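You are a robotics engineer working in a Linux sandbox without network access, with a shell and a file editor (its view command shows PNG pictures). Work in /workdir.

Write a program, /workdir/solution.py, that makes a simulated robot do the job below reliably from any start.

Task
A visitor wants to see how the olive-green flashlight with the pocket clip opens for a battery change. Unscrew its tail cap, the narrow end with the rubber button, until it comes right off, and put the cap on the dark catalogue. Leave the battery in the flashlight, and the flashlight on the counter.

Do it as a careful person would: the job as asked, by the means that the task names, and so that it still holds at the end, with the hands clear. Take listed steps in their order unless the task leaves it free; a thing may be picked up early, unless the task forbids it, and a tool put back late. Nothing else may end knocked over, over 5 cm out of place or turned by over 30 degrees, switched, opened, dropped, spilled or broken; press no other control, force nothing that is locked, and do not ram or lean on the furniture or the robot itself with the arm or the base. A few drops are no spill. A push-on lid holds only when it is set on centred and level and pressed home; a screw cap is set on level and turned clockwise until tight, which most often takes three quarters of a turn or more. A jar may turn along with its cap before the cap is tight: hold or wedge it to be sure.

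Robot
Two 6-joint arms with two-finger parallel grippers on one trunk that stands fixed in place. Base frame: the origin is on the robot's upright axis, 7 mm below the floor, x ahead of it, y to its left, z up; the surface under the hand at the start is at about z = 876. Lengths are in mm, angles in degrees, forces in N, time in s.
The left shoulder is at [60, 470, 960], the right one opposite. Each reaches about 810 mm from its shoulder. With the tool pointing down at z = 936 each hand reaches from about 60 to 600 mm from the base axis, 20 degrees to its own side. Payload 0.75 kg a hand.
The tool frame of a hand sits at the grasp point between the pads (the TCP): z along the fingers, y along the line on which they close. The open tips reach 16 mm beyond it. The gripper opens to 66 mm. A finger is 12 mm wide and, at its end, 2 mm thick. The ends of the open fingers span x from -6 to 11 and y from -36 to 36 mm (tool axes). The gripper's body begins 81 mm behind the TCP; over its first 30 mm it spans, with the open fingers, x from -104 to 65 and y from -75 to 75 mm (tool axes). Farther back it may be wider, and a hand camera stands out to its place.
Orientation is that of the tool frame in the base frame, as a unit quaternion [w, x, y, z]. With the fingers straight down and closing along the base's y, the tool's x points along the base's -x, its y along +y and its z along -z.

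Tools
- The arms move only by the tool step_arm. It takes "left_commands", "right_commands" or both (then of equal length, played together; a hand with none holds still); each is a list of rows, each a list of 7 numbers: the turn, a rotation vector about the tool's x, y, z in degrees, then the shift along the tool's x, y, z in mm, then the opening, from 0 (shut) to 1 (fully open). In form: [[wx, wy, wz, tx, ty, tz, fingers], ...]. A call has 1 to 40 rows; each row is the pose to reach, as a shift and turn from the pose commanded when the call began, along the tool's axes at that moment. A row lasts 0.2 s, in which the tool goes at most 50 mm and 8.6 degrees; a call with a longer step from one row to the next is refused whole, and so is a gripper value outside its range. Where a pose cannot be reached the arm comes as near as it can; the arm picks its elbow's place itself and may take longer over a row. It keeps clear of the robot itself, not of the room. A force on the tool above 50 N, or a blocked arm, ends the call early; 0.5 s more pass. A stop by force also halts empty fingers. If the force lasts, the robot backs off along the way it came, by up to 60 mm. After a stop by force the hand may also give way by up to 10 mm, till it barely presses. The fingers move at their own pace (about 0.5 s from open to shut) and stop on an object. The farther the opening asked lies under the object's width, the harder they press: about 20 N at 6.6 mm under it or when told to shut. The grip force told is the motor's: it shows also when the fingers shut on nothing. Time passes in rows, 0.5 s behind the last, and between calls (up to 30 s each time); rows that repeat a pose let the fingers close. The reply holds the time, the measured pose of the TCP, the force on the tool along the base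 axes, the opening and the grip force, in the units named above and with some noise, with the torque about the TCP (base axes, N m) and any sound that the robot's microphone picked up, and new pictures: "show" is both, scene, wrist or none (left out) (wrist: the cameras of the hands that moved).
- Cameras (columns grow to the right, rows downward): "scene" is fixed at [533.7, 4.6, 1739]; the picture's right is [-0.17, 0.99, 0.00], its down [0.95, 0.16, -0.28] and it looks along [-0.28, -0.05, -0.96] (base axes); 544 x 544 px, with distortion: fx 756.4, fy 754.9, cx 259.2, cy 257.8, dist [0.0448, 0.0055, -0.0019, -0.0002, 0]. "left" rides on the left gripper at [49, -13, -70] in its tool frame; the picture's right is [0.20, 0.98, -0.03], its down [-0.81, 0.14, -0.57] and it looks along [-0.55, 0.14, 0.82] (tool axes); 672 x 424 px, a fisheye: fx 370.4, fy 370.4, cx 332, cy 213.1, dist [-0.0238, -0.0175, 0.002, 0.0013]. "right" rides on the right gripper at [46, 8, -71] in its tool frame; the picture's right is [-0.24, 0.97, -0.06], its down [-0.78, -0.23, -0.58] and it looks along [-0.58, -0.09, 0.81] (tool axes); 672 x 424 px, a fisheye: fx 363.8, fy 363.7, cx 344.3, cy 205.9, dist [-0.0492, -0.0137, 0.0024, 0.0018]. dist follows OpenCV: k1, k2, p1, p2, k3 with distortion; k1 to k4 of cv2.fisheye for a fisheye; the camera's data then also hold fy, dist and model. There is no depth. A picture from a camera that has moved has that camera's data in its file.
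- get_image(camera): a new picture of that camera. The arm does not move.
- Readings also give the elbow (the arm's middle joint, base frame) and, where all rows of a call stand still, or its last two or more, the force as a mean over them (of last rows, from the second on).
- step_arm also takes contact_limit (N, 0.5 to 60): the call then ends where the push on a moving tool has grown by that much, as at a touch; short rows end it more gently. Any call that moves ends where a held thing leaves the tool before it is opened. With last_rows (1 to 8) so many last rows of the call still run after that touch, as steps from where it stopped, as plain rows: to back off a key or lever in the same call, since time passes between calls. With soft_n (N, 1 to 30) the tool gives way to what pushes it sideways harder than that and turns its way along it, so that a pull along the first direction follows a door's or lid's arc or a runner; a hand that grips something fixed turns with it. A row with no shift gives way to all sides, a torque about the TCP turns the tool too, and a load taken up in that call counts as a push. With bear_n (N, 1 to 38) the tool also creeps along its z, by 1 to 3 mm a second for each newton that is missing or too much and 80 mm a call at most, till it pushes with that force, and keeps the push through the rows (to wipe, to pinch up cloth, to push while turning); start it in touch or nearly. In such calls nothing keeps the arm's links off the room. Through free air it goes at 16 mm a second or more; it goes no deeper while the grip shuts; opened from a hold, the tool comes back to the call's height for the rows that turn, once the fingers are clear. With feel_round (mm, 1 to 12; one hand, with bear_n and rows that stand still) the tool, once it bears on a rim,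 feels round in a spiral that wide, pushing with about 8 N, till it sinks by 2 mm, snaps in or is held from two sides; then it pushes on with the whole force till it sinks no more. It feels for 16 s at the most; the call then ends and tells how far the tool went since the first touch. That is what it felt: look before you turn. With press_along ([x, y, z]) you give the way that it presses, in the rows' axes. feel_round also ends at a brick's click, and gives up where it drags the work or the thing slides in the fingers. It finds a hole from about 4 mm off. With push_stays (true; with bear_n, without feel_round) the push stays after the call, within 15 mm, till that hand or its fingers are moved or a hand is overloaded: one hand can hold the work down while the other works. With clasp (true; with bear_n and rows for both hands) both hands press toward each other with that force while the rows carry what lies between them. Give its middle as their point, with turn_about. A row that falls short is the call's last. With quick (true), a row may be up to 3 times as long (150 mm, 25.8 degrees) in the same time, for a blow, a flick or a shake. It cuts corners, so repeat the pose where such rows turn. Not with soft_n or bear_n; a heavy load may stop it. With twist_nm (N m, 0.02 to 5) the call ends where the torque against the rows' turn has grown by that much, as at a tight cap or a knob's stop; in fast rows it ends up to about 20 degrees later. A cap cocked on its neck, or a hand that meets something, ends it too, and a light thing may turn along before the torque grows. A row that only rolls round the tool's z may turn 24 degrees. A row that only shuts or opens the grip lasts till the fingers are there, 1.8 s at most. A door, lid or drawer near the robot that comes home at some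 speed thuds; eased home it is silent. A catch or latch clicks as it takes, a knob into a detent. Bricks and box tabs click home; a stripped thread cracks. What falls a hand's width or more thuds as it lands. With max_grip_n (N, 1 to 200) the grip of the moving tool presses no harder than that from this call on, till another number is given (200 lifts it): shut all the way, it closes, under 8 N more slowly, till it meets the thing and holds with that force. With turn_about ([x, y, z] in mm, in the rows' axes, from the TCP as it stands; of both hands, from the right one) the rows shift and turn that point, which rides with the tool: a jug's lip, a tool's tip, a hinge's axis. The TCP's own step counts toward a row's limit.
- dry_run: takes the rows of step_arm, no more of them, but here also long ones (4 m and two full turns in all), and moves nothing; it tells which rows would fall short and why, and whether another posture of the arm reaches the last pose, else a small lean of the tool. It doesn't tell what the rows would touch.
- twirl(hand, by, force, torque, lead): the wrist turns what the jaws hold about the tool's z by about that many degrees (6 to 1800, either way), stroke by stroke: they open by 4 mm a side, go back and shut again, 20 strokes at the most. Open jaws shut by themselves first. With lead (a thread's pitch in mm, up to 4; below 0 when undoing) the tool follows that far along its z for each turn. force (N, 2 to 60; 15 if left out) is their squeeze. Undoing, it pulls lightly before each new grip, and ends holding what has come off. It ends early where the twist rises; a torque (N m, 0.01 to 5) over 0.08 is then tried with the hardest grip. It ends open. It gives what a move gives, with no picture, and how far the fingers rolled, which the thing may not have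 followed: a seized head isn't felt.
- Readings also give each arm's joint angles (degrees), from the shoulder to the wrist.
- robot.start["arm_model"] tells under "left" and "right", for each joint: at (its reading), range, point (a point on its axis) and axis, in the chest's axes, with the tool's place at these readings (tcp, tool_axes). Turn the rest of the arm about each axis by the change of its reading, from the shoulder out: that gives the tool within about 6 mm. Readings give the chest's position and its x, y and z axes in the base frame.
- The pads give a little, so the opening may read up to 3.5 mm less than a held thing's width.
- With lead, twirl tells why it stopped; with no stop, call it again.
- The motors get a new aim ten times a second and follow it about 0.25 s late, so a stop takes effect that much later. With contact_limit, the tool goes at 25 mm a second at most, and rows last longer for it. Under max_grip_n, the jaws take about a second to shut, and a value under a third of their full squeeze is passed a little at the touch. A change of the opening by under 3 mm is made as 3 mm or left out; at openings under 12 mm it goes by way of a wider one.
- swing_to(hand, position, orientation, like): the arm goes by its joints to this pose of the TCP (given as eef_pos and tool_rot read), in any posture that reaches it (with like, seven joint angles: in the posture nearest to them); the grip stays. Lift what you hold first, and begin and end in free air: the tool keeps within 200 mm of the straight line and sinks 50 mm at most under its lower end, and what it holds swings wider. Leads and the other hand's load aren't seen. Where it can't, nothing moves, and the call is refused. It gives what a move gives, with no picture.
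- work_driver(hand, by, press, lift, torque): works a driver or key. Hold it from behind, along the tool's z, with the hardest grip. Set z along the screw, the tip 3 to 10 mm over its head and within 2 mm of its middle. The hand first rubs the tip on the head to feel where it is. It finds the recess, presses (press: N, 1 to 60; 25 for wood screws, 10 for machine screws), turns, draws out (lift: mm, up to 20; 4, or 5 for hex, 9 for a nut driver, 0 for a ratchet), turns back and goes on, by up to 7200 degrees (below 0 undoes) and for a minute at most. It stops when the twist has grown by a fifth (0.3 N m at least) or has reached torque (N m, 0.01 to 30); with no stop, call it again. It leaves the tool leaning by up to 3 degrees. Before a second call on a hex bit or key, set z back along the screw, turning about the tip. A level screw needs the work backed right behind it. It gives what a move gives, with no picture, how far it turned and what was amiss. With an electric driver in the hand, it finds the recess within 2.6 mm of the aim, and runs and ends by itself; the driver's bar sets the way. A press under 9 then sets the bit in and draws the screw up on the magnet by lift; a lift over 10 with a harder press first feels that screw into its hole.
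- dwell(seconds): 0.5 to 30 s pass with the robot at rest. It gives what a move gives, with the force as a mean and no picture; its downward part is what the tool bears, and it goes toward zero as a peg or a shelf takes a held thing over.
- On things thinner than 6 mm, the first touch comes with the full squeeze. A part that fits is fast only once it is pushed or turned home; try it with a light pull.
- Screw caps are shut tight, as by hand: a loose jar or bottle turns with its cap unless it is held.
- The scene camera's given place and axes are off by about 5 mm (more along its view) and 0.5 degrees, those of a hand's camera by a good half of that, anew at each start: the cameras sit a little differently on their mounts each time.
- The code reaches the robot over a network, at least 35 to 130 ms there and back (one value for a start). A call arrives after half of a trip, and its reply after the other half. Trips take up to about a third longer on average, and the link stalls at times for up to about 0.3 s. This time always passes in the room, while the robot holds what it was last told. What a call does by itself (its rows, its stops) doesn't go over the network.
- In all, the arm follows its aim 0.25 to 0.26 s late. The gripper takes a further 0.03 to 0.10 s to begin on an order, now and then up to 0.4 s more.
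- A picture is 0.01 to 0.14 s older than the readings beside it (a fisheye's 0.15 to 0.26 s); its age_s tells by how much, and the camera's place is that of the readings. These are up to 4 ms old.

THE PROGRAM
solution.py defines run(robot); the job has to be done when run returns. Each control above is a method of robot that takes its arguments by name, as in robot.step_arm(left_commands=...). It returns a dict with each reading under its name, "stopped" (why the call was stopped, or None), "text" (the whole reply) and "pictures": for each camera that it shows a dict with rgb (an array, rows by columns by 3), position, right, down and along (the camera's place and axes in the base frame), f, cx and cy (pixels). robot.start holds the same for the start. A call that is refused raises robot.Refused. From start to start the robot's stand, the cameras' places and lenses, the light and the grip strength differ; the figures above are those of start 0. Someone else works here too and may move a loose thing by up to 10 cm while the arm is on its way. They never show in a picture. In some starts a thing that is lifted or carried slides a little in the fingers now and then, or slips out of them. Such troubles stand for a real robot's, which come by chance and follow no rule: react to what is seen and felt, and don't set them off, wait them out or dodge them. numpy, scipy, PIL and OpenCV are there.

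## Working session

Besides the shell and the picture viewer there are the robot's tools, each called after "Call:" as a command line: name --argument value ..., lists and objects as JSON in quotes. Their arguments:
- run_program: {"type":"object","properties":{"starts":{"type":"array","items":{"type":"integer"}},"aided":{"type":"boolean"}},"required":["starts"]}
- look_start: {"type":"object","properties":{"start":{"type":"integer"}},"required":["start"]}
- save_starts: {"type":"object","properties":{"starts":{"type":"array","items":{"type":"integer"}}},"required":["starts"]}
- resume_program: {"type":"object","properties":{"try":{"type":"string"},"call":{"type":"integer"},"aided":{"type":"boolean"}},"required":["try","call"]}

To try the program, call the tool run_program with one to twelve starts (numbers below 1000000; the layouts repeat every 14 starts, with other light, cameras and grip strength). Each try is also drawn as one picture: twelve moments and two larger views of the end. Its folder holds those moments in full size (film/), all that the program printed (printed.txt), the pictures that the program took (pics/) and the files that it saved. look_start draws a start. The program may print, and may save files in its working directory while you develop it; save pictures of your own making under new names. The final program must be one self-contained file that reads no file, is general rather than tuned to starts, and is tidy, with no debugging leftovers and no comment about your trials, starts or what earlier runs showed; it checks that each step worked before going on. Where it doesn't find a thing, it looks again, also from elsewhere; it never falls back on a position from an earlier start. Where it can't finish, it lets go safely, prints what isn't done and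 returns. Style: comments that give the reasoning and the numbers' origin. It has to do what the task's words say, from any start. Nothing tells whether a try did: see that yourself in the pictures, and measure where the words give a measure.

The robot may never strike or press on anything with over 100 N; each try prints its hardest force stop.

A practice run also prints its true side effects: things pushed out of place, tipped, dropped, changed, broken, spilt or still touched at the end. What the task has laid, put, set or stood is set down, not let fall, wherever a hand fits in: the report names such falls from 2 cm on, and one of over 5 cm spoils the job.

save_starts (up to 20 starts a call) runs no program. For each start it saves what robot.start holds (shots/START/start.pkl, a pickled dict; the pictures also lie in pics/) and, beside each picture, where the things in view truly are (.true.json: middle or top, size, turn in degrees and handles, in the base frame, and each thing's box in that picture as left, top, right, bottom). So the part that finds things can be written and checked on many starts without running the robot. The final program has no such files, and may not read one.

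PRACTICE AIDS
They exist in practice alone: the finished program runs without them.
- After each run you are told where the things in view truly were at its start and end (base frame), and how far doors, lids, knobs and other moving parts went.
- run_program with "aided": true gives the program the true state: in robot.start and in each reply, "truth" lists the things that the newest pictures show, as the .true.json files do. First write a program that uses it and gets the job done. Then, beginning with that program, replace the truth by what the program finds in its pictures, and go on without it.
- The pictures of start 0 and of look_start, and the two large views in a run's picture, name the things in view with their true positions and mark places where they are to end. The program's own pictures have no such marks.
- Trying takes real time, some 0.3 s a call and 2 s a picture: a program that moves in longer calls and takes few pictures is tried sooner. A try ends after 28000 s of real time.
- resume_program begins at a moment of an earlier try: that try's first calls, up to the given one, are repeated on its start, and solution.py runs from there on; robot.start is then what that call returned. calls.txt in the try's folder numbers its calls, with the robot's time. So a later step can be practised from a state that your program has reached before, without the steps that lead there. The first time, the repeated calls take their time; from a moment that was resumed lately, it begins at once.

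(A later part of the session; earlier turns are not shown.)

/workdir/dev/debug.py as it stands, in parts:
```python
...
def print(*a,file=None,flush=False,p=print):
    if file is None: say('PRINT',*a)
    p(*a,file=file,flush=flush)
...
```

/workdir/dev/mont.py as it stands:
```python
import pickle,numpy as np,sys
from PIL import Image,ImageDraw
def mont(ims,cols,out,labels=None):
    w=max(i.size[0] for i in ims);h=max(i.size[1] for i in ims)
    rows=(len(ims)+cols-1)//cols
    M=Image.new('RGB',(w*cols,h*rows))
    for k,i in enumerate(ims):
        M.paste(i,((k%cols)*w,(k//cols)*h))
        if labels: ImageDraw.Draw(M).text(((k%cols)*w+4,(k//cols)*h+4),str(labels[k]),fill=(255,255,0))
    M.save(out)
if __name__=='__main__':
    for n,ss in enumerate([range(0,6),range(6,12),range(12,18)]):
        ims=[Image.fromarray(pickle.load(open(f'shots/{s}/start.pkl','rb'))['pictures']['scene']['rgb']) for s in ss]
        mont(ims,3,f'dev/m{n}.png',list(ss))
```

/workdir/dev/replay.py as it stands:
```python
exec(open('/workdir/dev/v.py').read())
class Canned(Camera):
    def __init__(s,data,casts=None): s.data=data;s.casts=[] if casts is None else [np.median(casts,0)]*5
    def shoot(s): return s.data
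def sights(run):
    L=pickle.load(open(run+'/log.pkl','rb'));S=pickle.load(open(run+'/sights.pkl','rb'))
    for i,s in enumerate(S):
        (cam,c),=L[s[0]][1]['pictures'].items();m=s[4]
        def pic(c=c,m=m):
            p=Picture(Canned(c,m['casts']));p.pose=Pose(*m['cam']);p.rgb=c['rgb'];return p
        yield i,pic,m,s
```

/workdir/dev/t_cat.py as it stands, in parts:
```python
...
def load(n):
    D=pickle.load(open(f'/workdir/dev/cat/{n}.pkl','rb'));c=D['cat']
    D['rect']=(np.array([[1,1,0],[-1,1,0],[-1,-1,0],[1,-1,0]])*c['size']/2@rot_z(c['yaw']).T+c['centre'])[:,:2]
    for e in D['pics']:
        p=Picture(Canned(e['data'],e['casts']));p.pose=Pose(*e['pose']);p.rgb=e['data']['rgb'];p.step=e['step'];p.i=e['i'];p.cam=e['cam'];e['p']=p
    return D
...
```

View /workdir/dev/m0.png

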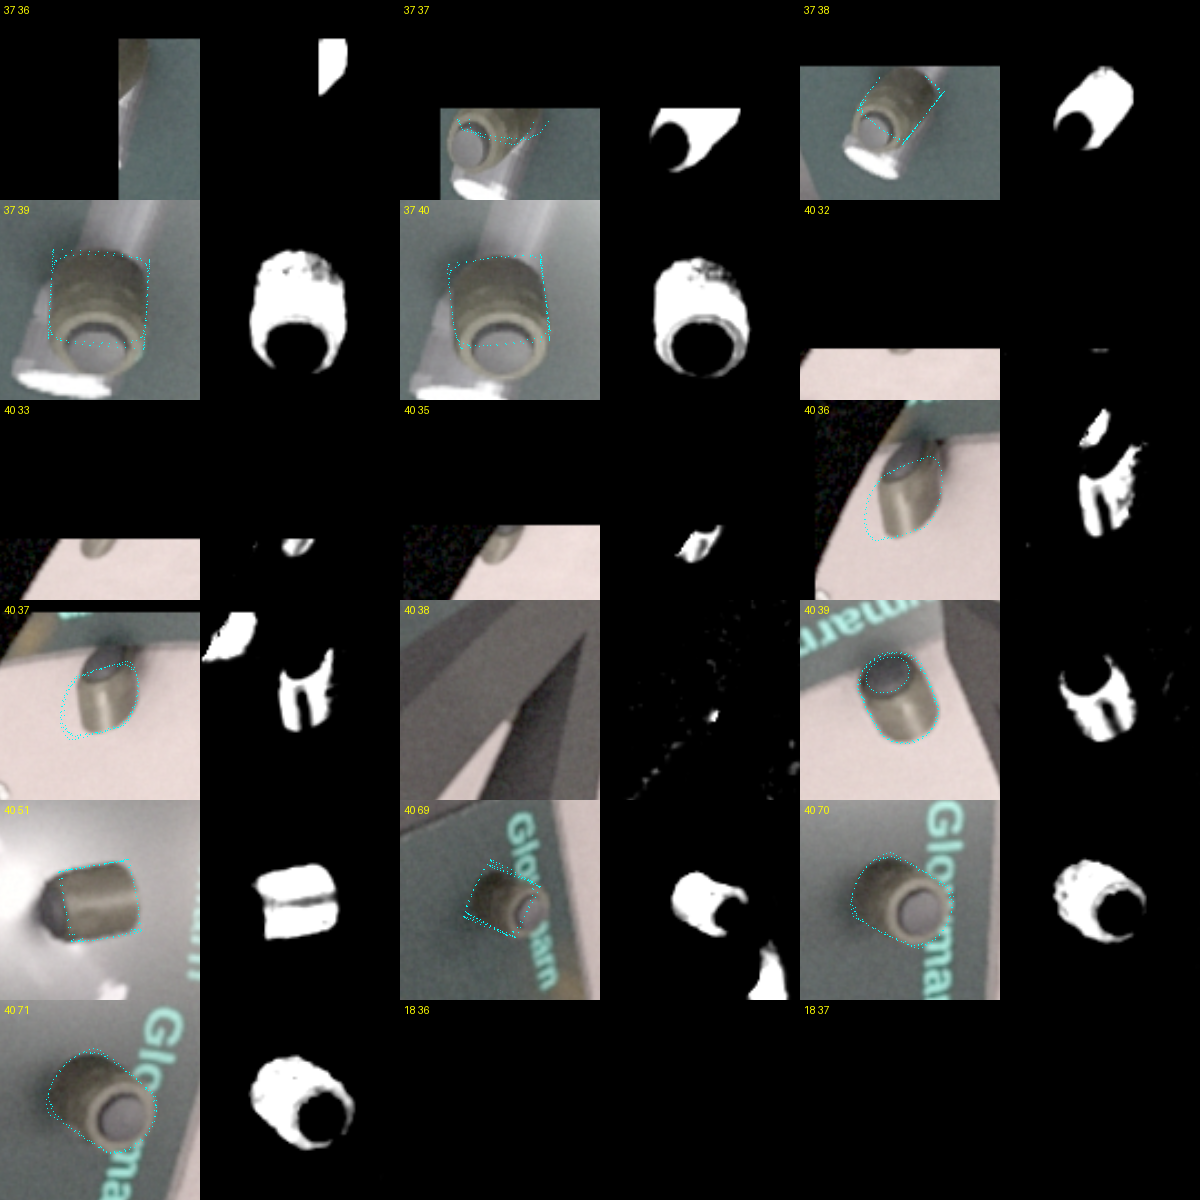

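```bash
cd /workdir; python3 - <<'EOF'
import pickle
for r in '40','18':
    L=pickle.load(open(f'runs/031_start{r}/log.pkl','rb'))
    print(r,[(t['name'][-6:],t['centre'],t['tilt'],t['foot_top_z']) for t in L[-1][1]['truth'] if t['name'] in('tail cap','finch flashlight tail switch')])
EOF
f(){ sed -n "/ $2/,\$p" runs/031_start$1/dbg.txt | grep -vE 'creep|trace|settle|fingers . (66|44)|cost [0-9]{4}|SEARCH| go ' | sed 's/^\[\([0-9]*\) [0-9]*s\] */\1 /' | cut -c1-105 | head -$3; echo; }; f 16 DROP 62
```

```text
47 ** DROP [144.2 813.1 1131.8] [-0.1 0.1 -1]
49 PRINT Mishap: the left hand has lost what it held.
49 RECOVER
50 fingers l 0 -> 0.0 F [2.8 14 6.8]
55 FETCH
57 notice flashlight True [85 864 989] [-0.7 0.7 0.1]
57 landing l [302 736 987] cost 1.1 lean 0
60 see#8 l fla NO0 0.01/0.16 inn [0 1 0 0 0] L 149.3 tilt 85 err [-7 -21 8] 92
60 PRINT Mishap: the flashlight is not where it was.
60 RECOVER
66 FETCH
68 see#9 l fla NO0 0.02/0.06 inn [2 1 2 0 0] L 149.3 tilt 85 err [-6 -21 9] 92
68 notice flashlight True [106 885 972] [-0.7 0.7 -0.1]
68 landing l [302 736 987] cost 1.1 lean 0
71 see#10 l fla ok0 0.99/0.71 inn [-4 2 2 -1 0] L 149.1 tilt 94 err [12 0 -4] 92
74 see#11 l fla ok0 0.92/0.85 inn [-2 1 -1 1 -1] L 149.3 tilt 93 err [11 1 -6] 92
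76 see#12 l fla ok0 0.98/0.69 inn [1 -1 1 -1 0] L 149.2 tilt 93 err [11 1 -6] 92
78 see#13 l fla ok0 0.92/0.68 inn [1 -1 1 0 0] L 149.0 tilt 93 err [11 1 -5] 92
80 fingers l 0 -> 25.8 F [2.3 4 8.8]
82 see#14 l fla ok0 0.74/0.59 inn [-1 -1 1 -1 0] L 148.6 tilt 93 err [11 2 -5] 92
82 PASS_ON
82 meeting [331 -101 1103] tilt 59 lean 87
85 see#15 l fla ok2 0.50/0.47 inn [4 -8 -3 -1 -3] L 148.6 tilt 59 err [3 2 -1] 59
85 PRINT Mishap: no clear way for the right arm.
85 RECOVER
86 fingers l 0 -> 22.3 F [-3.7 23.8 -4.8]
87 PASS_ON
87 meeting [350 -29 1090] tilt 48 lean 88
89 see#16 l fla ok0 0.39/0.45 inn [0 -1 0 0 0] L 148.6 tilt 47 err [3 3 0] 47
92 see#17 r fla ok0 0.59/0.55 inn [-15 0 -3 -2 -3] L 148.5 tilt 47 err [2 3 2] 47
94 see#18 r fla ok0 0.72/0.79 inn [6 -4 -2 -2 0] L 148.4 tilt 47 err [3 4 3] 47
96 see#19 r fla ok0 0.57/0.60 inn [1 -4 0 -1 -1] L 148.7 tilt 47 err [4 4 3] 47
100 see#20 r fla ok0 0.55/0.63 inn [3 -4 0 0 0] L 148.3 tilt 47 err [6 5 3] 47
104 see#21 r fla ok0 0.54/0.58 inn [2 -3 -2 0 0] L 148.4 tilt 47 err [8 6 3] 47
106 fingers r 0 -> 26.3 F [3 1.6 5.5]
111 see#22 l fla ok0 0.55/0.44 inn [0 -2 -2 1 0] L 148.3 tilt 47 err [8 4 1] 47
111 UNSCREW
115 see#23 l fla ok0 0.93/0.89 inn [-5 -4 -4 0 0] L 148.1 tilt 47 err [9 4 1] 47
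117 see#24 l fla ok0 0.63/0.70 inn [1 0 -2 0 -1] L 147.9 tilt 47 err [8 4 1] 47
119 see#25 l fla ok0 0.71/0.64 inn [1 -1 1 -1 0] L 147.9 tilt 47 err [8 4 1] 47
122 see#26 l fla ok0 0.61/0.57 inn [-1 1 -2 0 0] L 148.1 tilt 47 err [7 4 1] 47
129 fingers l 0 -> 24.4 F [1.9 -1.5 -1.2]
136 see#27 l fla ok0 0.70/0.63 inn [0 0 2 0 0] L 148.0 tilt 47 err [7 4 1] 47
138 fingers l 0 -> 24.6 F [12.6 -9.4 6.4]
145 see#28 l fla ok0 0.68/0.63 inn [0 2 0 0 0] L 148.1 tilt 47 err [7 4 1] 47
147 fingers l 0 -> 24.4 F [-3 2.8 1.3]
149 landing l [298 763 989] cost 1.4 lean 0
152 see#29 l fla ok0 0.75/0.70 inn [0 0 -1 -1 0] L 148.1 tilt 48 err [7 3 1] 48
152 LAY_CAP
152 landing l [298 763 989] cost 1.4 lean 0
153 !! step_arm stopped in row 8 (left hand): the held thing left the tool; the commanded pose is now the
154 PRINT Mishap: the left arm stopped (stopped in row 8 (left hand): the held thing left the tool; the c
154 RECOVER
155 fingers l 0 -> 0.0 F [0.5 -0.2 4.8]
156 fingers r 0 -> 26.3 F [-2.4 -2.2 0.2]
160 TAKE_BACK
160 grip l cost 0.1 lean 0 az 158
162 see#30 l fla ok0 0.72/0.79 inn [-4 -3 -3 0 1] L 148.0 tilt 48 err [7 3 1] 48
164 see#31 l fla ok0 0.69/0.81 inn [3 1 -1 -1 -1] L 147.8 tilt 48 err [7 2 2] 48
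171 fingers l 0 -> 25.1 F [14.3 -9.8 5.2]
176 see#32 r fla ok0 0.63/0.64 inn [0 3 -5 4 -2] L 147.6 tilt 45 err [5 -5 4] 40
177 see#33 l fla ok2 0.72/0.79 inn [2 6 -3 5 -1] L 147.6 tilt 41 err [7 1 1] 40
Traceback (most recent call last):
  File "<stdin>", line 4, in <module>
KeyError: 'tilt'
```

```bash
cd /workdir && wc -l parts/*.py && cat parts/00_head.py parts/10_geometry.py parts/20_vision.py
```

```text
   17 parts/00_head.py
  135 parts/10_geometry.py
  290 parts/20_vision.py
  136 parts/25_find.py
  196 parts/30_arm.py
  192 parts/40_estimate.py
  229 parts/50_plan.py
  604 parts/60_job.py
 1799 total
"""Unscrews the olive flashlight's tail cap and puts it on the dark catalogue.

The flashlight stands on its lens. Its cap is tight, so one hand has to hold it
while the other turns, but on the counter often only one hand reaches it. Hence:

1. Both arms look round for the flashlight and the catalogue.
2. The worker, the hand that reaches both, lifts the flashlight and gives it to the
   other hand, which holds it by its head, tail up so that the battery stays in.
3. The worker turns the cap, stroke by stroke, till a light pull shows it is free.
4. It sets the cap down on the catalogue, by touch.
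5. It takes the flashlight back and stands it where it stood.
6. It looks at both parts, and fetches again what isn't where it belongs.

The arms' readings are off by more than the fingers have room round the flashlight.
So pictures steer every grip, and a filter learns from them how far off the readings are.
"""

import itertools

import cv2
import numpy as np
from scipy.spatial.transform import Rotation

UP = np.array([0.0, 0.0, 1.0])


class Trouble(Exception):
    """A step did not work; the message says what was seen or felt."""


# ---------------------------------------------------------------- geometry
# Lengths are in mm and angles in degrees. Most functions also take stacks of
# vectors, rotations or poses, so that a search can rate many tries at once.

def dot(a, b):
    return np.sum(a * b, axis=-1)


def norm(v):
    return np.linalg.norm(v, axis=-1)


def column(x):
    return np.asarray(x, float)[..., None]


def unit(v):
    return v / column(norm(v) + 1e-12)


def ramp(x, low, high):
    """A soft threshold: 0 at low and 1 at high."""
    return np.clip((x - low) / (high - low), 0, 1)


def turn(vector):
    """Rotation matrix of a rotation vector."""
    flat = np.radians(np.reshape(vector, (-1, 3)))
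    return Rotation.from_rotvec(flat).as_matrix().reshape(np.shape(vector) + (3,))


def turn_vector(rot):
    return np.degrees(Rotation.from_matrix(rot).as_rotvec())


def rot_y(angle):
    return turn(column(angle) * [0, 1, 0])


def rot_z(angle):
    return turn(column(angle) * UP)


def angle_between(a, b):
    return np.degrees(np.arctan2(norm(np.cross(a, b)), dot(a, b)))


def align(a, b):
    """The least rotation that takes direction a to direction b."""
    return turn(unit(np.cross(a, b)) * column(angle_between(a, b)))


def across(v, axis):
    """The part of v that is square to the unit vector axis."""
    return v - axis * column(dot(v, axis))


def bearing(v):
    return np.degrees(np.arctan2(v[..., 1], v[..., 0]))


def slopes(function, x, step=0.01):
    """Jacobian by differences."""
    value = function(x)
    return np.array([function(x + step * e) - value for e in np.eye(len(x))]).T / step


def cheapest(cost, guess, spread, counts, narrowing=0.6):
    """Random search: each round scatters tries, ever closer, round the best so far."""
    random = np.random.default_rng(0)
    best = np.atleast_2d(np.array(guess, float))
    for k, count in enumerate(counts):
        scatter = random.normal(size=(count, best.shape[1])) * spread * narrowing ** k
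        tries = np.r_[best, best[random.integers(len(best), size=count)] + scatter]
        best = tries[np.argsort(cost(tries))[:12]]
    return best[0]


class Pose:
    """A frame: place p and axes R (columns)."""

    def __init__(self, p=(0, 0, 0), R=np.eye(3)):
        self.p, self.R = np.array(p, float), np.array(R, float)

    def __matmul__(self, other):
        return Pose(self.p + (self.R @ column(other.p))[..., 0], self.R @ other.R)

    def pick(self, index):
        """One pose of a stack."""
        return Pose(np.broadcast_to(self.p, self.R.shape[:-1])[index], self.R[index])

    def inverse(self):
        return Pose(R=self.R.swapaxes(-1, -2)) @ Pose(-self.p)

    def at(self, points):
        """Where a point, or a list of points, of this frame lies."""
        if np.ndim(points) == 1:
            return self.p + self.R @ points
        return self.p[..., None, :] + points @ self.R.swapaxes(-1, -2)

    def shifted(self, by):
        return Pose(self.p + by, self.R)

    def backed(self, by):
        return self.shifted(-by * self.z)

    def rolled(self, angle):
        return Pose(self.p, self.R @ rot_z(angle))

    def turned(self, rot, about):
        return Pose(about, rot) @ self.shifted(-about)

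    def toward(self, other, share):
        """The poses at these shares of the straight way to other."""
        return Pose(self.p + column(share) * (other.p - self.p),
                    self.R @ turn(column(share) * turn_vector(self.R.T @ other.R)))

    @property
    def z(self):
        return self.R[..., 2]


# ---------------------------------------------------------------- pictures

class Camera:
    """Takes pictures, and learns its colour cast from the first ones, which look down."""

    def __init__(self, robot, name):
        self.robot, self.name, self.casts = robot, name, []

    def shoot(self):
        return self.robot.get_image(camera=self.name)["pictures"][self.name]

    def cast(self, tint, light):
        """The commonest tint of the dim parts is that of the grey mat and robot."""
        if len(self.casts) < 5:
            dim = tint[(light > 28) & (light < max(70, np.percentile(light, 30)))][::7]
            cast = np.array([np.percentile(dim[:, 0], 25), np.median(dim[:, 1])])
            for _ in range(8):
                cast = np.average(dim, axis=0, weights=np.exp(-np.sum((dim - cast) ** 2, 1) / 0.005))
            self.casts.append(cast)
        return np.float32(np.median(self.casts, axis=0))


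class Picture:
    """A new picture with its lens, its place and its colour maps."""

    def __init__(self, camera):
        self.camera = camera
        self.data = data = camera.shoot()
        axes = np.array([data["right"], data["down"], data["along"]], float).T
        self.pose = Pose(data["position"], Rotation.from_matrix(axes).as_matrix())
        rgb = np.asarray(data["rgb"], np.float32)
        self.light = cv2.GaussianBlur(rgb.mean(2), (0, 0), 0.7)
        # Colour is judged by ratios of the channels, which shading hardly changes.
        red, green, blue = np.moveaxis(np.log(rgb + 4), 2, 0)
        tint = np.dstack([(red + green) / 2 - blue, green - red])
        # Deep shade is grainy, so there the tint is a mean over more of the shade.
        shade = np.float32(ramp(self.light, 24, 14))[..., None]
        wide = cv2.GaussianBlur(np.dstack([tint * shade, shade]), (0, 0), 3.0)
        tint = (1 - shade) * cv2.GaussianBlur(tint, (0, 0), 1.0) + shade * wide[..., :2] / (wide[..., 2:] + 1e-3)
        self.yellow, self.green = np.moveaxis(tint - camera.cast(tint, self.light), 2, 0).copy()
        # Olive is a dark yellow. Carpet and wood are redder, and lids lighter.
        # Each bound lies between the paint's tint and that of the nearest other colour.
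        shade = shade[..., 0]
        self.olive = (ramp(self.yellow - 0.05 * shade, 0.05, 0.13) * ramp(self.light, 135, 90)
                      * ramp(self.green + 0.3 * self.yellow + 0.06 * shade, -0.035, 0.005)
                      * ramp(self.green, 0.25, 0.15))
        # The battery's wrap and the catalogue's title; glints make them paler.
        self.teal = ramp(self.green + 0.15 * ramp(self.light, 50, 80), 0.2, 0.36) * ramp(self.yellow, 0.04, -0.02)
        self.olive_or_teal = np.maximum(self.olive, self.teal)

    def paint(self, profile):
        """How much each pixel has the colour of this part."""
        return self.olive_or_teal if profile is OPEN else self.olive

    def project(self, points):
        x, y, z = np.moveaxis((points - self.pose.p) @ self.pose.R, -1, 0)
        k = self.data["dist"]
        if self.data["model"] == "fisheye":
            r = np.hypot(x, y) + 1e-9
            t = np.arctan2(r, z)
            t2 = np.minimum(t * t, 1.5)
            t = t * (1 + t2 * (k[0] + t2 * (k[1] + t2 * (k[2] + t2 * k[3]))))
            u, v = x / r * t, y / r * t
        else:
            a, b = x / np.maximum(z, 1), y / np.maximum(z, 1)
            r2 = np.minimum(a * a + b * b, 2)
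            radial = 1 + r2 * (k[0] + r2 * (k[1] + r2 * k[4]))
            u = a * radial + 2 * k[2] * a * b + k[3] * (r2 + 2 * a * a)
            v = b * radial + 2 * k[3] * a * b + k[2] * (r2 + 2 * b * b)
        return np.stack([self.data["cx"] + self.data["f"] * u,
                         self.data["cy"] + self.data["fy"] * v], -1)

    def rays(self, pixels):
        uv = ((np.reshape(pixels, (-1, 2)) - [self.data["cx"], self.data["cy"]])
              / [self.data["f"], self.data["fy"]])
        lens = cv2.fisheye if self.data["model"] == "fisheye" else cv2
        flat = lens.undistortPoints(uv[:, None], np.eye(3), np.array(self.data["dist"], float))
        return unit(np.c_[flat.reshape(-1, 2), np.ones(len(uv))]) @ self.pose.R.T

    def shows(self, pixels, margin=0):
        size = np.array(self.light.shape[::-1]) - 1
        return np.all((pixels >= margin) & (pixels <= size - margin), axis=-1)

    @staticmethod
    def sample(image, pixels):
        """Values of image at an (n, m, 2) array of pixels; 0 outside."""
        return cv2.remap(image, pixels.astype(np.float32), None, cv2.INTER_LINEAR)


# ---------------------------------------------------------------- the flashlight's outline

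# (height, radius) from the lens end, in shares of the length from the lens to
# the cap's top; measured on side views. The length itself is found by looking.
BODY = [(0.03, 0.106), (0.26, 0.106), (0.355, 0.082), (0.385, 0.076), (0.825, 0.074)]
CAP = [(0.826, 0.086), (0.927, 0.087), (0.982, 0.082), (1.0, 0.071)]
NECK, BATTERY = [(0.826, 0.068), (0.86, 0.068)], [(0.861, 0.058), (0.917, 0.058)]
WHOLE, OPEN = BODY + CAP, BODY + NECK + BATTERY
BUTTON = 0.78                       # the cap's button, or the battery's pole: its share of the top's radius
RIM = CAP[0][0]
HEAD_GRIP = 0.15                    # the middle of the head, which is the widest part
TUBE_GRIP = 0.76                    # just under the neck; the battery above it is thinner


def outline(picture, pose, length, profile):
    """Points of the outline that the camera sees, in the thing's own frame,
    and for each the direction in the picture that leads out of the olive."""
    height, radius = np.array(profile).T * length
    eye = pose.inverse().at(picture.pose.p)
    toward, off_axis = np.arctan2(eye[1], eye[0]), np.hypot(eye[0], eye[1]) + 1e-6

    def ring(h, r, a):
        return np.stack(np.broadcast_arrays(r * np.cos(toward + a), r * np.sin(toward + a), h), -1)

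    def see(points):
        return picture.project(pose.at(points))

    # Candidates: each rim, and on each cone the two lines that a ray grazes.
    around = np.linspace(0, 2 * np.pi, 36, endpoint=False)
    points = [ring(h, r, around) for h, r in zip(height, radius)]
    onward = [ring(h, r, around + 0.02) for h, r in zip(height, radius)]
    solid = np.zeros(np.array(picture.light.shape) * 2, np.uint8)
    for i in range(len(height) - 1):
        steps = int((height[i + 1] - height[i]) / 2.5)
        slope = (radius[i + 1] - radius[i]) / (height[i + 1] - height[i])
        graze = (radius[i] + slope * (eye[2] - height[i])) / off_axis
        h = np.linspace(height[i], height[i + 1], steps + 2)
        r = np.interp(h, height, radius)
        discs = see(ring(h[:, None], r[:, None], around)).clip(-2000, 2000)
        for k in range(0, steps + 1, 3):
            hull = cv2.convexHull(np.int32(discs[k:k + 4].reshape(-1, 2) * 32))
            cv2.fillConvexPoly(solid, hull, 1, shift=4)
        if steps and abs(graze) < 1:
            for a in (np.arccos(graze), -np.arccos(graze)):
                points.append(ring(h[1:-1], r[1:-1], a))
                onward.append(ring(h[1:-1] + 0.3, r[1:-1] + 0.3 * slope, a))
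    points, onward = np.concatenate(points), np.concatenate(onward)
    pixels = see(points)
    normals = unit(see(onward) - pixels)[:, ::-1] * [1, -1]
    # Those with the thing on one side only belong to the outline.
    sides = picture.sample(solid, 2 * (pixels[:, None] + normals[:, None] * [[1.3], [-1.3]]))
    normals[sides[:, 0] > 0] *= -1
    keep = (sides[:, 0] != sides[:, 1]) & picture.shows(pixels, 4)
    points, normals = points[keep], normals[keep]
    # From above, the button or the pole is a sharp ring inside the top.
    if eye[2] - height[-1] > 0.7 * off_axis:
        button = ring(height[-1], BUTTON * radius[-1], around)
        pixels = see(button)
        points = np.r_[points, button]
        normals = np.r_[normals, unit(pixels.mean(0) - pixels)]
    return points, normals


def find_edges(picture, profile, pixels, normals, span):
    """How far along each normal the olive ends (pixels), and how clearly."""
    steps = np.arange(-span - 5, span + 5.1, 0.5)
    line = pixels[:, None] + normals[:, None] * steps[:, None]
    tangents = (normals[:, ::-1] * [1, -1])[:, None]
    olive, light, yellow = (sum(picture.sample(image, line + k * tangents) for k in (-1.5, 0, 1.5)) / 3
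                            for image in (picture.paint(profile), picture.light, picture.yellow))
    # The olive map tells which edge is meant, the sharper brightness where it is.
    olive = cv2.blur(olive, (9, 1))
    inside, outside = olive[:, 4:-16], olive[:, 16:-4]
    slope = np.hypot((light[:, 11:-7] - light[:, 7:-11]) / 50, (yellow[:, 11:-7] - yellow[:, 7:-11]) * 1.5)
    before, here, after = slope[:, :-2], slope[:, 1:-1], slope[:, 2:]
    clear = ((here >= before) & (here > after)) * ramp(here, 0.02, 0.14) \
        * (0.2 + 0.8 * ramp(inside - outside, 0, 0.5)) * (1 - outside)
    steps = steps[10:-10]
    best = np.arange(len(pixels)), np.argmax(clear * here ** 0.2 * np.exp(-(steps / span) ** 2), axis=1)
    fine = 0.25 * (after[best] - before[best]) / (2 * here[best] - before[best] - after[best] + 1e-6)
    return steps[best[1]] + np.clip(fine, -0.25, 0.25), clear[best]


def overlap(picture, feet, axes, length, profile):
    """Rates many placings at once: the olive that each covers, less the other
    colours that it covers, and all that it covers (as solid angles)."""
    height, radius = np.array(profile).T * length
    slices = 16
    thick = (height[-1] - height[0]) / slices
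    h = np.r_[height[0] + thick * (np.arange(slices) + 0.5), height[0], height[-1]]
    r = np.interp(np.minimum(h, height[-1] - 3), height, radius)
    middle = feet[:, None] + axes[:, None] * h[:, None]
    sight = middle - picture.pose.p
    far = norm(sight)
    steep = -dot(sight, axes[:, None]) / far
    side = unit(np.cross(axes, sight[:, 0]))[:, None] * r[:, None]
    out = unit(across(sight[:, 0], axes))[:, None] * (r[-2:] * [-1, 1])[:, None] * np.sign(steep[:, -2:, None])

    def gain(points):
        # Fingers and glints may hide olive, so other colours count less.
        pixels = picture.project(points)
        return 1.6 * picture.sample(picture.paint(profile), pixels) - 0.6 * picture.shows(pixels)

    # A strip along the axis, and half a disc at each end.
    area = np.c_[2 * r[:-2] * thick * np.sqrt(1 - steep[:, :-2] ** 2),
                 np.pi / 2 * r[-2:] ** 2 * np.abs(steep[:, -2:])] / far ** 2
    strip = sum(gain((middle + k * side)[:, :-2]) for k in (-0.88, -0.44, 0, 0.44, 0.88)) / 5
    ends = sum(gain(middle[:, -2:] + a * side[:, -2:] + b * out)
               for a, b in ((-0.8, 0.3), (0, 0.85), (0.8, 0.3))) / 3
    score = np.sum(area * np.c_[strip, ends], axis=1)
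    button = np.pi * (BUTTON * radius[-1] / far[:, -1]) ** 2 * np.maximum(steep[:, -1], 0)
    return score - 1.5 * button * gain(middle[:, -1:] + axes[:, None])[:, 0], area.sum(1)


def middle_of(profile, length):
    return UP * (profile[0][0] + profile[-1][0]) / 2 * length


def displaced(pose, middle, x):
    """The pose, shifted by x[:3] and tilted about its middle by x[3:] degrees."""
    return pose.turned(turn(x[..., 3:] @ pose.R[:, :2].T), pose.at(middle)).shifted(x[..., :3])


def displacement(pose, middle, other):
    """The x for which displaced(pose, middle, x) has the axis of other."""
    return np.r_[other.at(middle) - pose.at(middle),
                 turn_vector(align(pose.z, other.z)) @ pose.R[:, :2]]


class Sighting:
    """The outline, fitted to a picture near a guess whose displacement has the
    covariance doubt. The pose has its origin at the lens, z toward the tail."""

    def __init__(self, picture, guess, doubt, length, profile, by_colour=True):
        self.picture, self.length, self.profile = picture, length, profile
        self.middle = middle_of(profile, length)
        self.support = 0.0                  # share of the outline that lies on edges
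        self.cover = 0.0                    # share of the inside that is olive
        self.doubt = np.eye(5) * 1e6
        spread = np.linalg.cholesky(doubt)
        self.pose = self._place(guess, spread) if by_colour else guess
        for reach in (4.0, 3.0, 2.0, 1.5, 1.5):
            self._refine(guess, spread, reach)
        score, area = overlap(picture, self.pose.p[None], self.pose.z[None], length, profile)
        self.cover = float((score[0] / area[0] + 0.6) / 1.6)
        self.quality = self.support + 0.5 * min(self.cover, 0.9)

    @property
    def centre(self):
        return self.pose.at(self.middle)

    def sound(self, toll=0):
        """Most of a true outline lies on edges, but fingers may hide more than half of it."""
        return self.quality - toll > 0.6 and min(self.support, self.cover) > 0.3

    def _place(self, guess, spread):
        """The placing that covers the most olive. One that lies three standard
        deviations off has to cover 5 % more than the guess."""
        shape = self.length, self.profile
        size = overlap(self.picture, guess.p[None], guess.z[None], *shape)[1]

        def cost(tries):
            poses = displaced(guess, self.middle, tries @ spread.T)
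            score, area = overlap(self.picture, poses.p, poses.z, *shape)
            return 0.006 * dot(tries, tries) - score / (0.7 * size + 0.3 * area)

        best = cheapest(cost, np.zeros(5), 1.0, (5000, 2500, 1500, 1000), narrowing=0.43)
        return displaced(guess, self.middle, spread @ best)

    def _refine(self, guess, spread, reach):
        """Pulls the outline onto the edges within reach mm of it. The clip, glints
        and fingers hide or falsify some, so edges that lie far off count little."""
        picture, pose = self.picture, self.pose
        sight = self.centre - picture.pose.p
        per_mm = min(picture.data["f"] / norm(sight), 8)
        points, normals = outline(picture, pose, self.length, self.profile)
        if len(points) < 20:
            self.support = 0.0
            return
        pixels = picture.project(pose.at(points))
        offset, clear = find_edges(picture, self.profile, pixels, normals, max(3, round(reach * per_mm)))
        effect = slopes(lambda x: np.sum(
            picture.project(displaced(pose, self.middle, x).at(points)) * normals, axis=1), np.zeros(5))
        prior = np.linalg.inv(spread @ spread.T) * 3
        wanted = displacement(pose, self.middle, guess)
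        slack = max(0.7, 0.2 * reach * per_mm)
        x = np.zeros(5)
        for wider in (4, 3, 2, 1.5, 1, 1, 1, 1):
            weight = clear / ((wider * slack) ** 2 + (offset - effect @ x) ** 2)
            x = np.linalg.solve(effect.T * weight @ effect + prior,
                                effect.T * weight @ offset + prior @ wanted)
        self.pose = displaced(pose, self.middle, x)
        self.support = float(np.mean((clear > 0.3) & (np.abs(offset - effect @ x) < max(1.2, 0.6 * per_mm))))
        # Neighbouring edge points err alike, so only a tenth of them count. Blur
        # may shift all of them by 0.3 pixels, and the profile is good to 1.2 %.
        inverse = np.linalg.inv(effect.T * weight @ effect + 1e-6 * np.eye(5))
        swell = 0.3 * inverse @ effect.T @ weight
        depth = np.r_[0.012 * sight, 0, 0]
        self.doubt = 10 * inverse + np.outer(swell, swell) + np.outer(depth, depth) + 0.5 ** 2 * np.eye(5)
```

```bash
cd /workdir && cat parts/25_find.py && cat dev/t_flip.py
```

```text
# ---------------------------------------------------------------- finding things

# Sizes are in flashlight lengths, as measured in pictures, so they hold at any scale.
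COVER = np.array([1.06, 1.55])      # the catalogue's sides
CATALOGUE_THICKNESS = 0.064         # about 9 mm; the touch tells the rest
CAP_MARGIN = 15                     # a little more than the cap's radius
MOST = 0.8                          # this much of the cover tells its middle within 2 cm


def blobs(mask, least):
    """The pixel coordinates of each patch of a mask, largest first."""
    mask = cv2.morphologyEx(mask.astype(np.uint8), cv2.MORPH_CLOSE, np.ones((5, 5)))
    _, labels, stats, _ = cv2.connectedComponentsWithStats(mask)
    order = [i for i in np.argsort(-stats[:, 4]) if i and stats[i, 4] >= least]
    return [np.argwhere(labels == i)[:, ::-1].astype(float) for i in order[:30]]


def on_level(picture, pixels, z):
    """Where the rays of these pixels meet the height z."""
    rays = picture.rays(pixels)
    return picture.pose.p + rays * column((z - picture.pose.p[2]) / np.minimum(rays[:, 2], -0.05))


def spot(picture, length, profile, levels, lying=False):
    """Sightings of olive things of this shape that rest on one of these heights."""
    middle = middle_of(profile, length)
    radii = np.array(profile)[:, 1] * length
    rots, rise = [np.eye(3)], middle[2]
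    if lying:
        rots, rise = rot_z(np.arange(0, 360, 10)) @ rot_y(90), radii.max()
    found = []
    for pixels in blobs(picture.olive > 0.5, 60):
        centres = on_level(picture, pixels.mean(0), np.asarray(levels) + rise)
        poses = Pose(np.repeat(centres, len(rots), 0), np.tile(rots, (len(centres), 1, 1))) @ Pose(-middle)
        score, area = overlap(picture, poses.p, poses.z, length, profile)
        shared = (score + 0.6 * area) / 1.6
        # The area that shape and patch have in common, over that of both together.
        likeness = shared / (area + len(pixels) / picture.data["f"] ** 2 - shared)
        best = np.argmax(likeness)
        if likeness[best] > 0.3:
            guess = poses.pick(best)
            sight = guess.at(middle) - picture.pose.p
            depth = np.r_[sight / sight[2] * (np.ptp(levels) / 6 + 3), 0, 0]
            doubt = np.diag(np.square([8.0, 8, 8, 4, 4])) + np.outer(depth, depth)
            # Only the edges tell which way round a thing lies.
            for spin in rot_z([0, 180] if lying else [0]):
                found.append(Sighting(picture, guess.turned(spin, guess.at(middle)), doubt, length, profile))
    return [sighting for sighting in found if sighting.sound()]


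def bottle_places(picture, counter, length):
    """Where water bottles stand. They are clear, but their lids are bright yellow,
    0.22 flashlight lengths wide, and 1.5 such lengths over the counter."""
    yellow = (picture.yellow > 0.4) & (picture.light > 70) & (picture.green > -0.4)
    places = []
    for pixels in blobs(yellow, 40):
        place = on_level(picture, pixels.mean(0), counter + 1.5 * length)[0]
        sight = place - picture.pose.p
        sides = np.sort(cv2.minAreaRect(np.float32(pixels))[1]) * norm(sight) / picture.data["f"]
        if sight[2] < -0.35 * norm(sight) and sides[0] > 0.11 * length and sides[1] < 0.4 * length:
            places.append(place[:2])
    return places


def from_above(picture, centre, half, step):
    """A square of the level plane through centre: its points, whether each has the
    dark green of the catalogue's cover, and whether it has the teal of its title."""
    grid = np.arange(-half, half + 1, step)
    points = np.dstack(np.broadcast_arrays(centre[0] + grid, centre[1] + grid[:, None], centre[2]))
    pixels = picture.project(points)
    green, yellow, light, teal = (picture.sample(image, pixels)
                                  for image in (picture.green, picture.yellow, picture.light, picture.teal))
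    title = (teal > 0.8) & (yellow > -0.45) & (light > 70)
    green, yellow = (cv2.GaussianBlur(image, (0, 0), 1.2) for image in (green, yellow))
    cover = (green - yellow > 0.06) & (green > 0.03 - 0.5 * yellow) & (yellow < 0.05) & (light > 18) & (light < 235)
    return points, cv2.morphologyEx(cover.astype(np.uint8), cv2.MORPH_OPEN, np.ones((5, 5))) > 0, title


def convex(points):
    return cv2.convexHull(np.float32(points[:, :2]))[:, 0].astype(float)


def depth_in(hull, points):
    """How far inside a convex outline each point lies; below 0 outside, or with no outline."""
    return np.array([-np.inf if hull is None else
                     cv2.pointPolygonTest(np.float32(hull), (float(p[0]), float(p[1])), True) for p in points])


def cover_share(hull, length):
    """An outline's area, in catalogue covers."""
    return 0 if hull is None else cv2.contourArea(np.float32(hull)) / np.prod(COVER * length)


def could_be_cover(hull, length):
    """Sizes vary, and views disagree, by up to a quarter of a flashlight's length."""
    return np.all(np.sort(cv2.minAreaRect(np.float32(hull))[1]) < (COVER + 0.25) * length)


def catalogue_outline(pictures, near, length, known):
    """The catalogue's convex outline in the base's x and y, on the level of near, or
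    None. Glare and fingers hide parts of it, so pictures are added till it is whole.
    A part that doesn't fit with those before it was seen at another time, and ends that."""
    step, outline = 3.0, None
    for picture in pictures:
        points, cover, title = from_above(picture, near, 480, step)
        for cells in blobs(cover, 0.05 * (length / step) ** 2):
            inside = tuple(cells.astype(int).T[::-1])
            part, middle = convex(points[inside]), points[inside].mean(0)
            # Shadows may be as bluish as the cover, and the battery is as teal as the title.
            titled = title[inside].sum() > 8 and cover_share(part, length) > 0.2
            expected = max(depth_in(hull, [middle])[0] for hull in (known, outline)) > 0
            # In a flat view a small error of the level would shift it far.
            steep = angle_between(picture.pose.p - middle, UP) < 55
            if (titled or expected) and steep and could_be_cover(part, length):
                joined = part if outline is None else convex(np.r_[outline, part])
                if not could_be_cover(joined, length):
                    return outline
                outline = joined
        if cover_share(outline, length) > MOST:
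            break
    return outline


def cover_round(picture, point):
    """Whether a close view shows the catalogue's cover on all sides of a point."""
    points, cover, _ = from_above(picture, point, 90, 2.0)
    return cover.any() and depth_in(convex(points[cover]), [point])[0] > 12


def battery_shows(picture, pose, length):
    """Whether there is teal where the battery stands out of the open flashlight."""
    height, radius = np.array(BATTERY[-1]) * length
    rings = [rot_z(np.arange(0, 360, 10)) @ [radius, 0, height - down] for down in (0, 3, 6)]
    return picture.sample(picture.teal, picture.project(pose.at(np.array(rings)))).mean() > 0.1


exec(open('/workdir/dev/replay.py').read())
sys.path.insert(0,'/workdir/dev')
from mont import *
ims=[];lab=[];bad=tot=0
for run in sys.argv[1:]:
    L=pickle.load(open(run+'/log.pkl','rb'));S=pickle.load(open(run+'/sights.pkl','rb'));Lf=S[12][4]['length']
    casts={}
    for s in S: casts[list(L[s[0]][1]['pictures'])[0]]=s[4]['casts']
    z0=[t for l in L for t in l[1]['truth'] if t['name']=='slim clip flashlight'][0]['foot_top_z'][0]
    for k,(tag,d,_) in enumerate(L):
        (cam,c),=d['pictures'].items()
        T=[t for t in d['truth'] if t['name']=='tail cap' and z0-5<t['foot_top_z'][0]<z0+14]
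        if cam not in casts or not T: continue
        t=T[0];far=norm(np.subtract(c['position'],t['centre']))
        if not 180<far<420: continue
        p=Picture(Canned(c,casts[cam]))
        sw=[x['centre'] for x in d['truth'] if x['name']=='finch flashlight tail switch'];ax=unit(np.subtract(sw[0],t['centre'])) if sw else UP if t['tilt']<10 else None
        f=[s for ly in(False,True) for s in spot(p,Lf,CAP,z0+4+np.linspace(-8,8,5),ly) if norm(s.centre-t['centre'])<40]
        b=max(f,key=lambda s:s.quality) if f else None;tot+=1
        if not b or (ax is not None and angle_between(b.pose.z,ax)>30) or abs(angle_between(b.pose.z,UP)-t['tilt'])>30:
            bad+=1
            print(run[5:],k,round(far),'tilt',t['tilt'],[f'{angle_between(s.pose.z,UP):.0f}: {s.support:.2f}/{s.cover:.2f}' for s in f],flush=True)
            m=p.project(np.array(t['centre'])) if not b else p.project(b.centre);h=45;z=200/(2*h);A=np.array([[z,0,-(m[0]-h)*z],[0,z,-(m[1]-h)*z]])
            im=cv2.warpAffine((255*(c['rgb']/255.)**0.55).astype(np.uint8),A,(200,200))
            for s in f[:2]:
                for u in (p.project(s.pose.at(outline(p,s.pose,Lf,CAP)[0]))-m+h)*z: cv2.circle(im,tuple(int(round(x)) for x in u),0,(255,0,0) if s.pose.z[2]>.7 else (0,255,255),-1)
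            ims+=[Image.fromarray(im),Image.fromarray(cv2.warpAffine(np.uint8(p.olive*255),A,(200,200))).convert('RGB')];lab+=[f'{run[-2:]} {k}','']
print(bad,'of',tot)
if ims: mont(ims[:36],6,'/workdir/dev/m0.png',lab)
```

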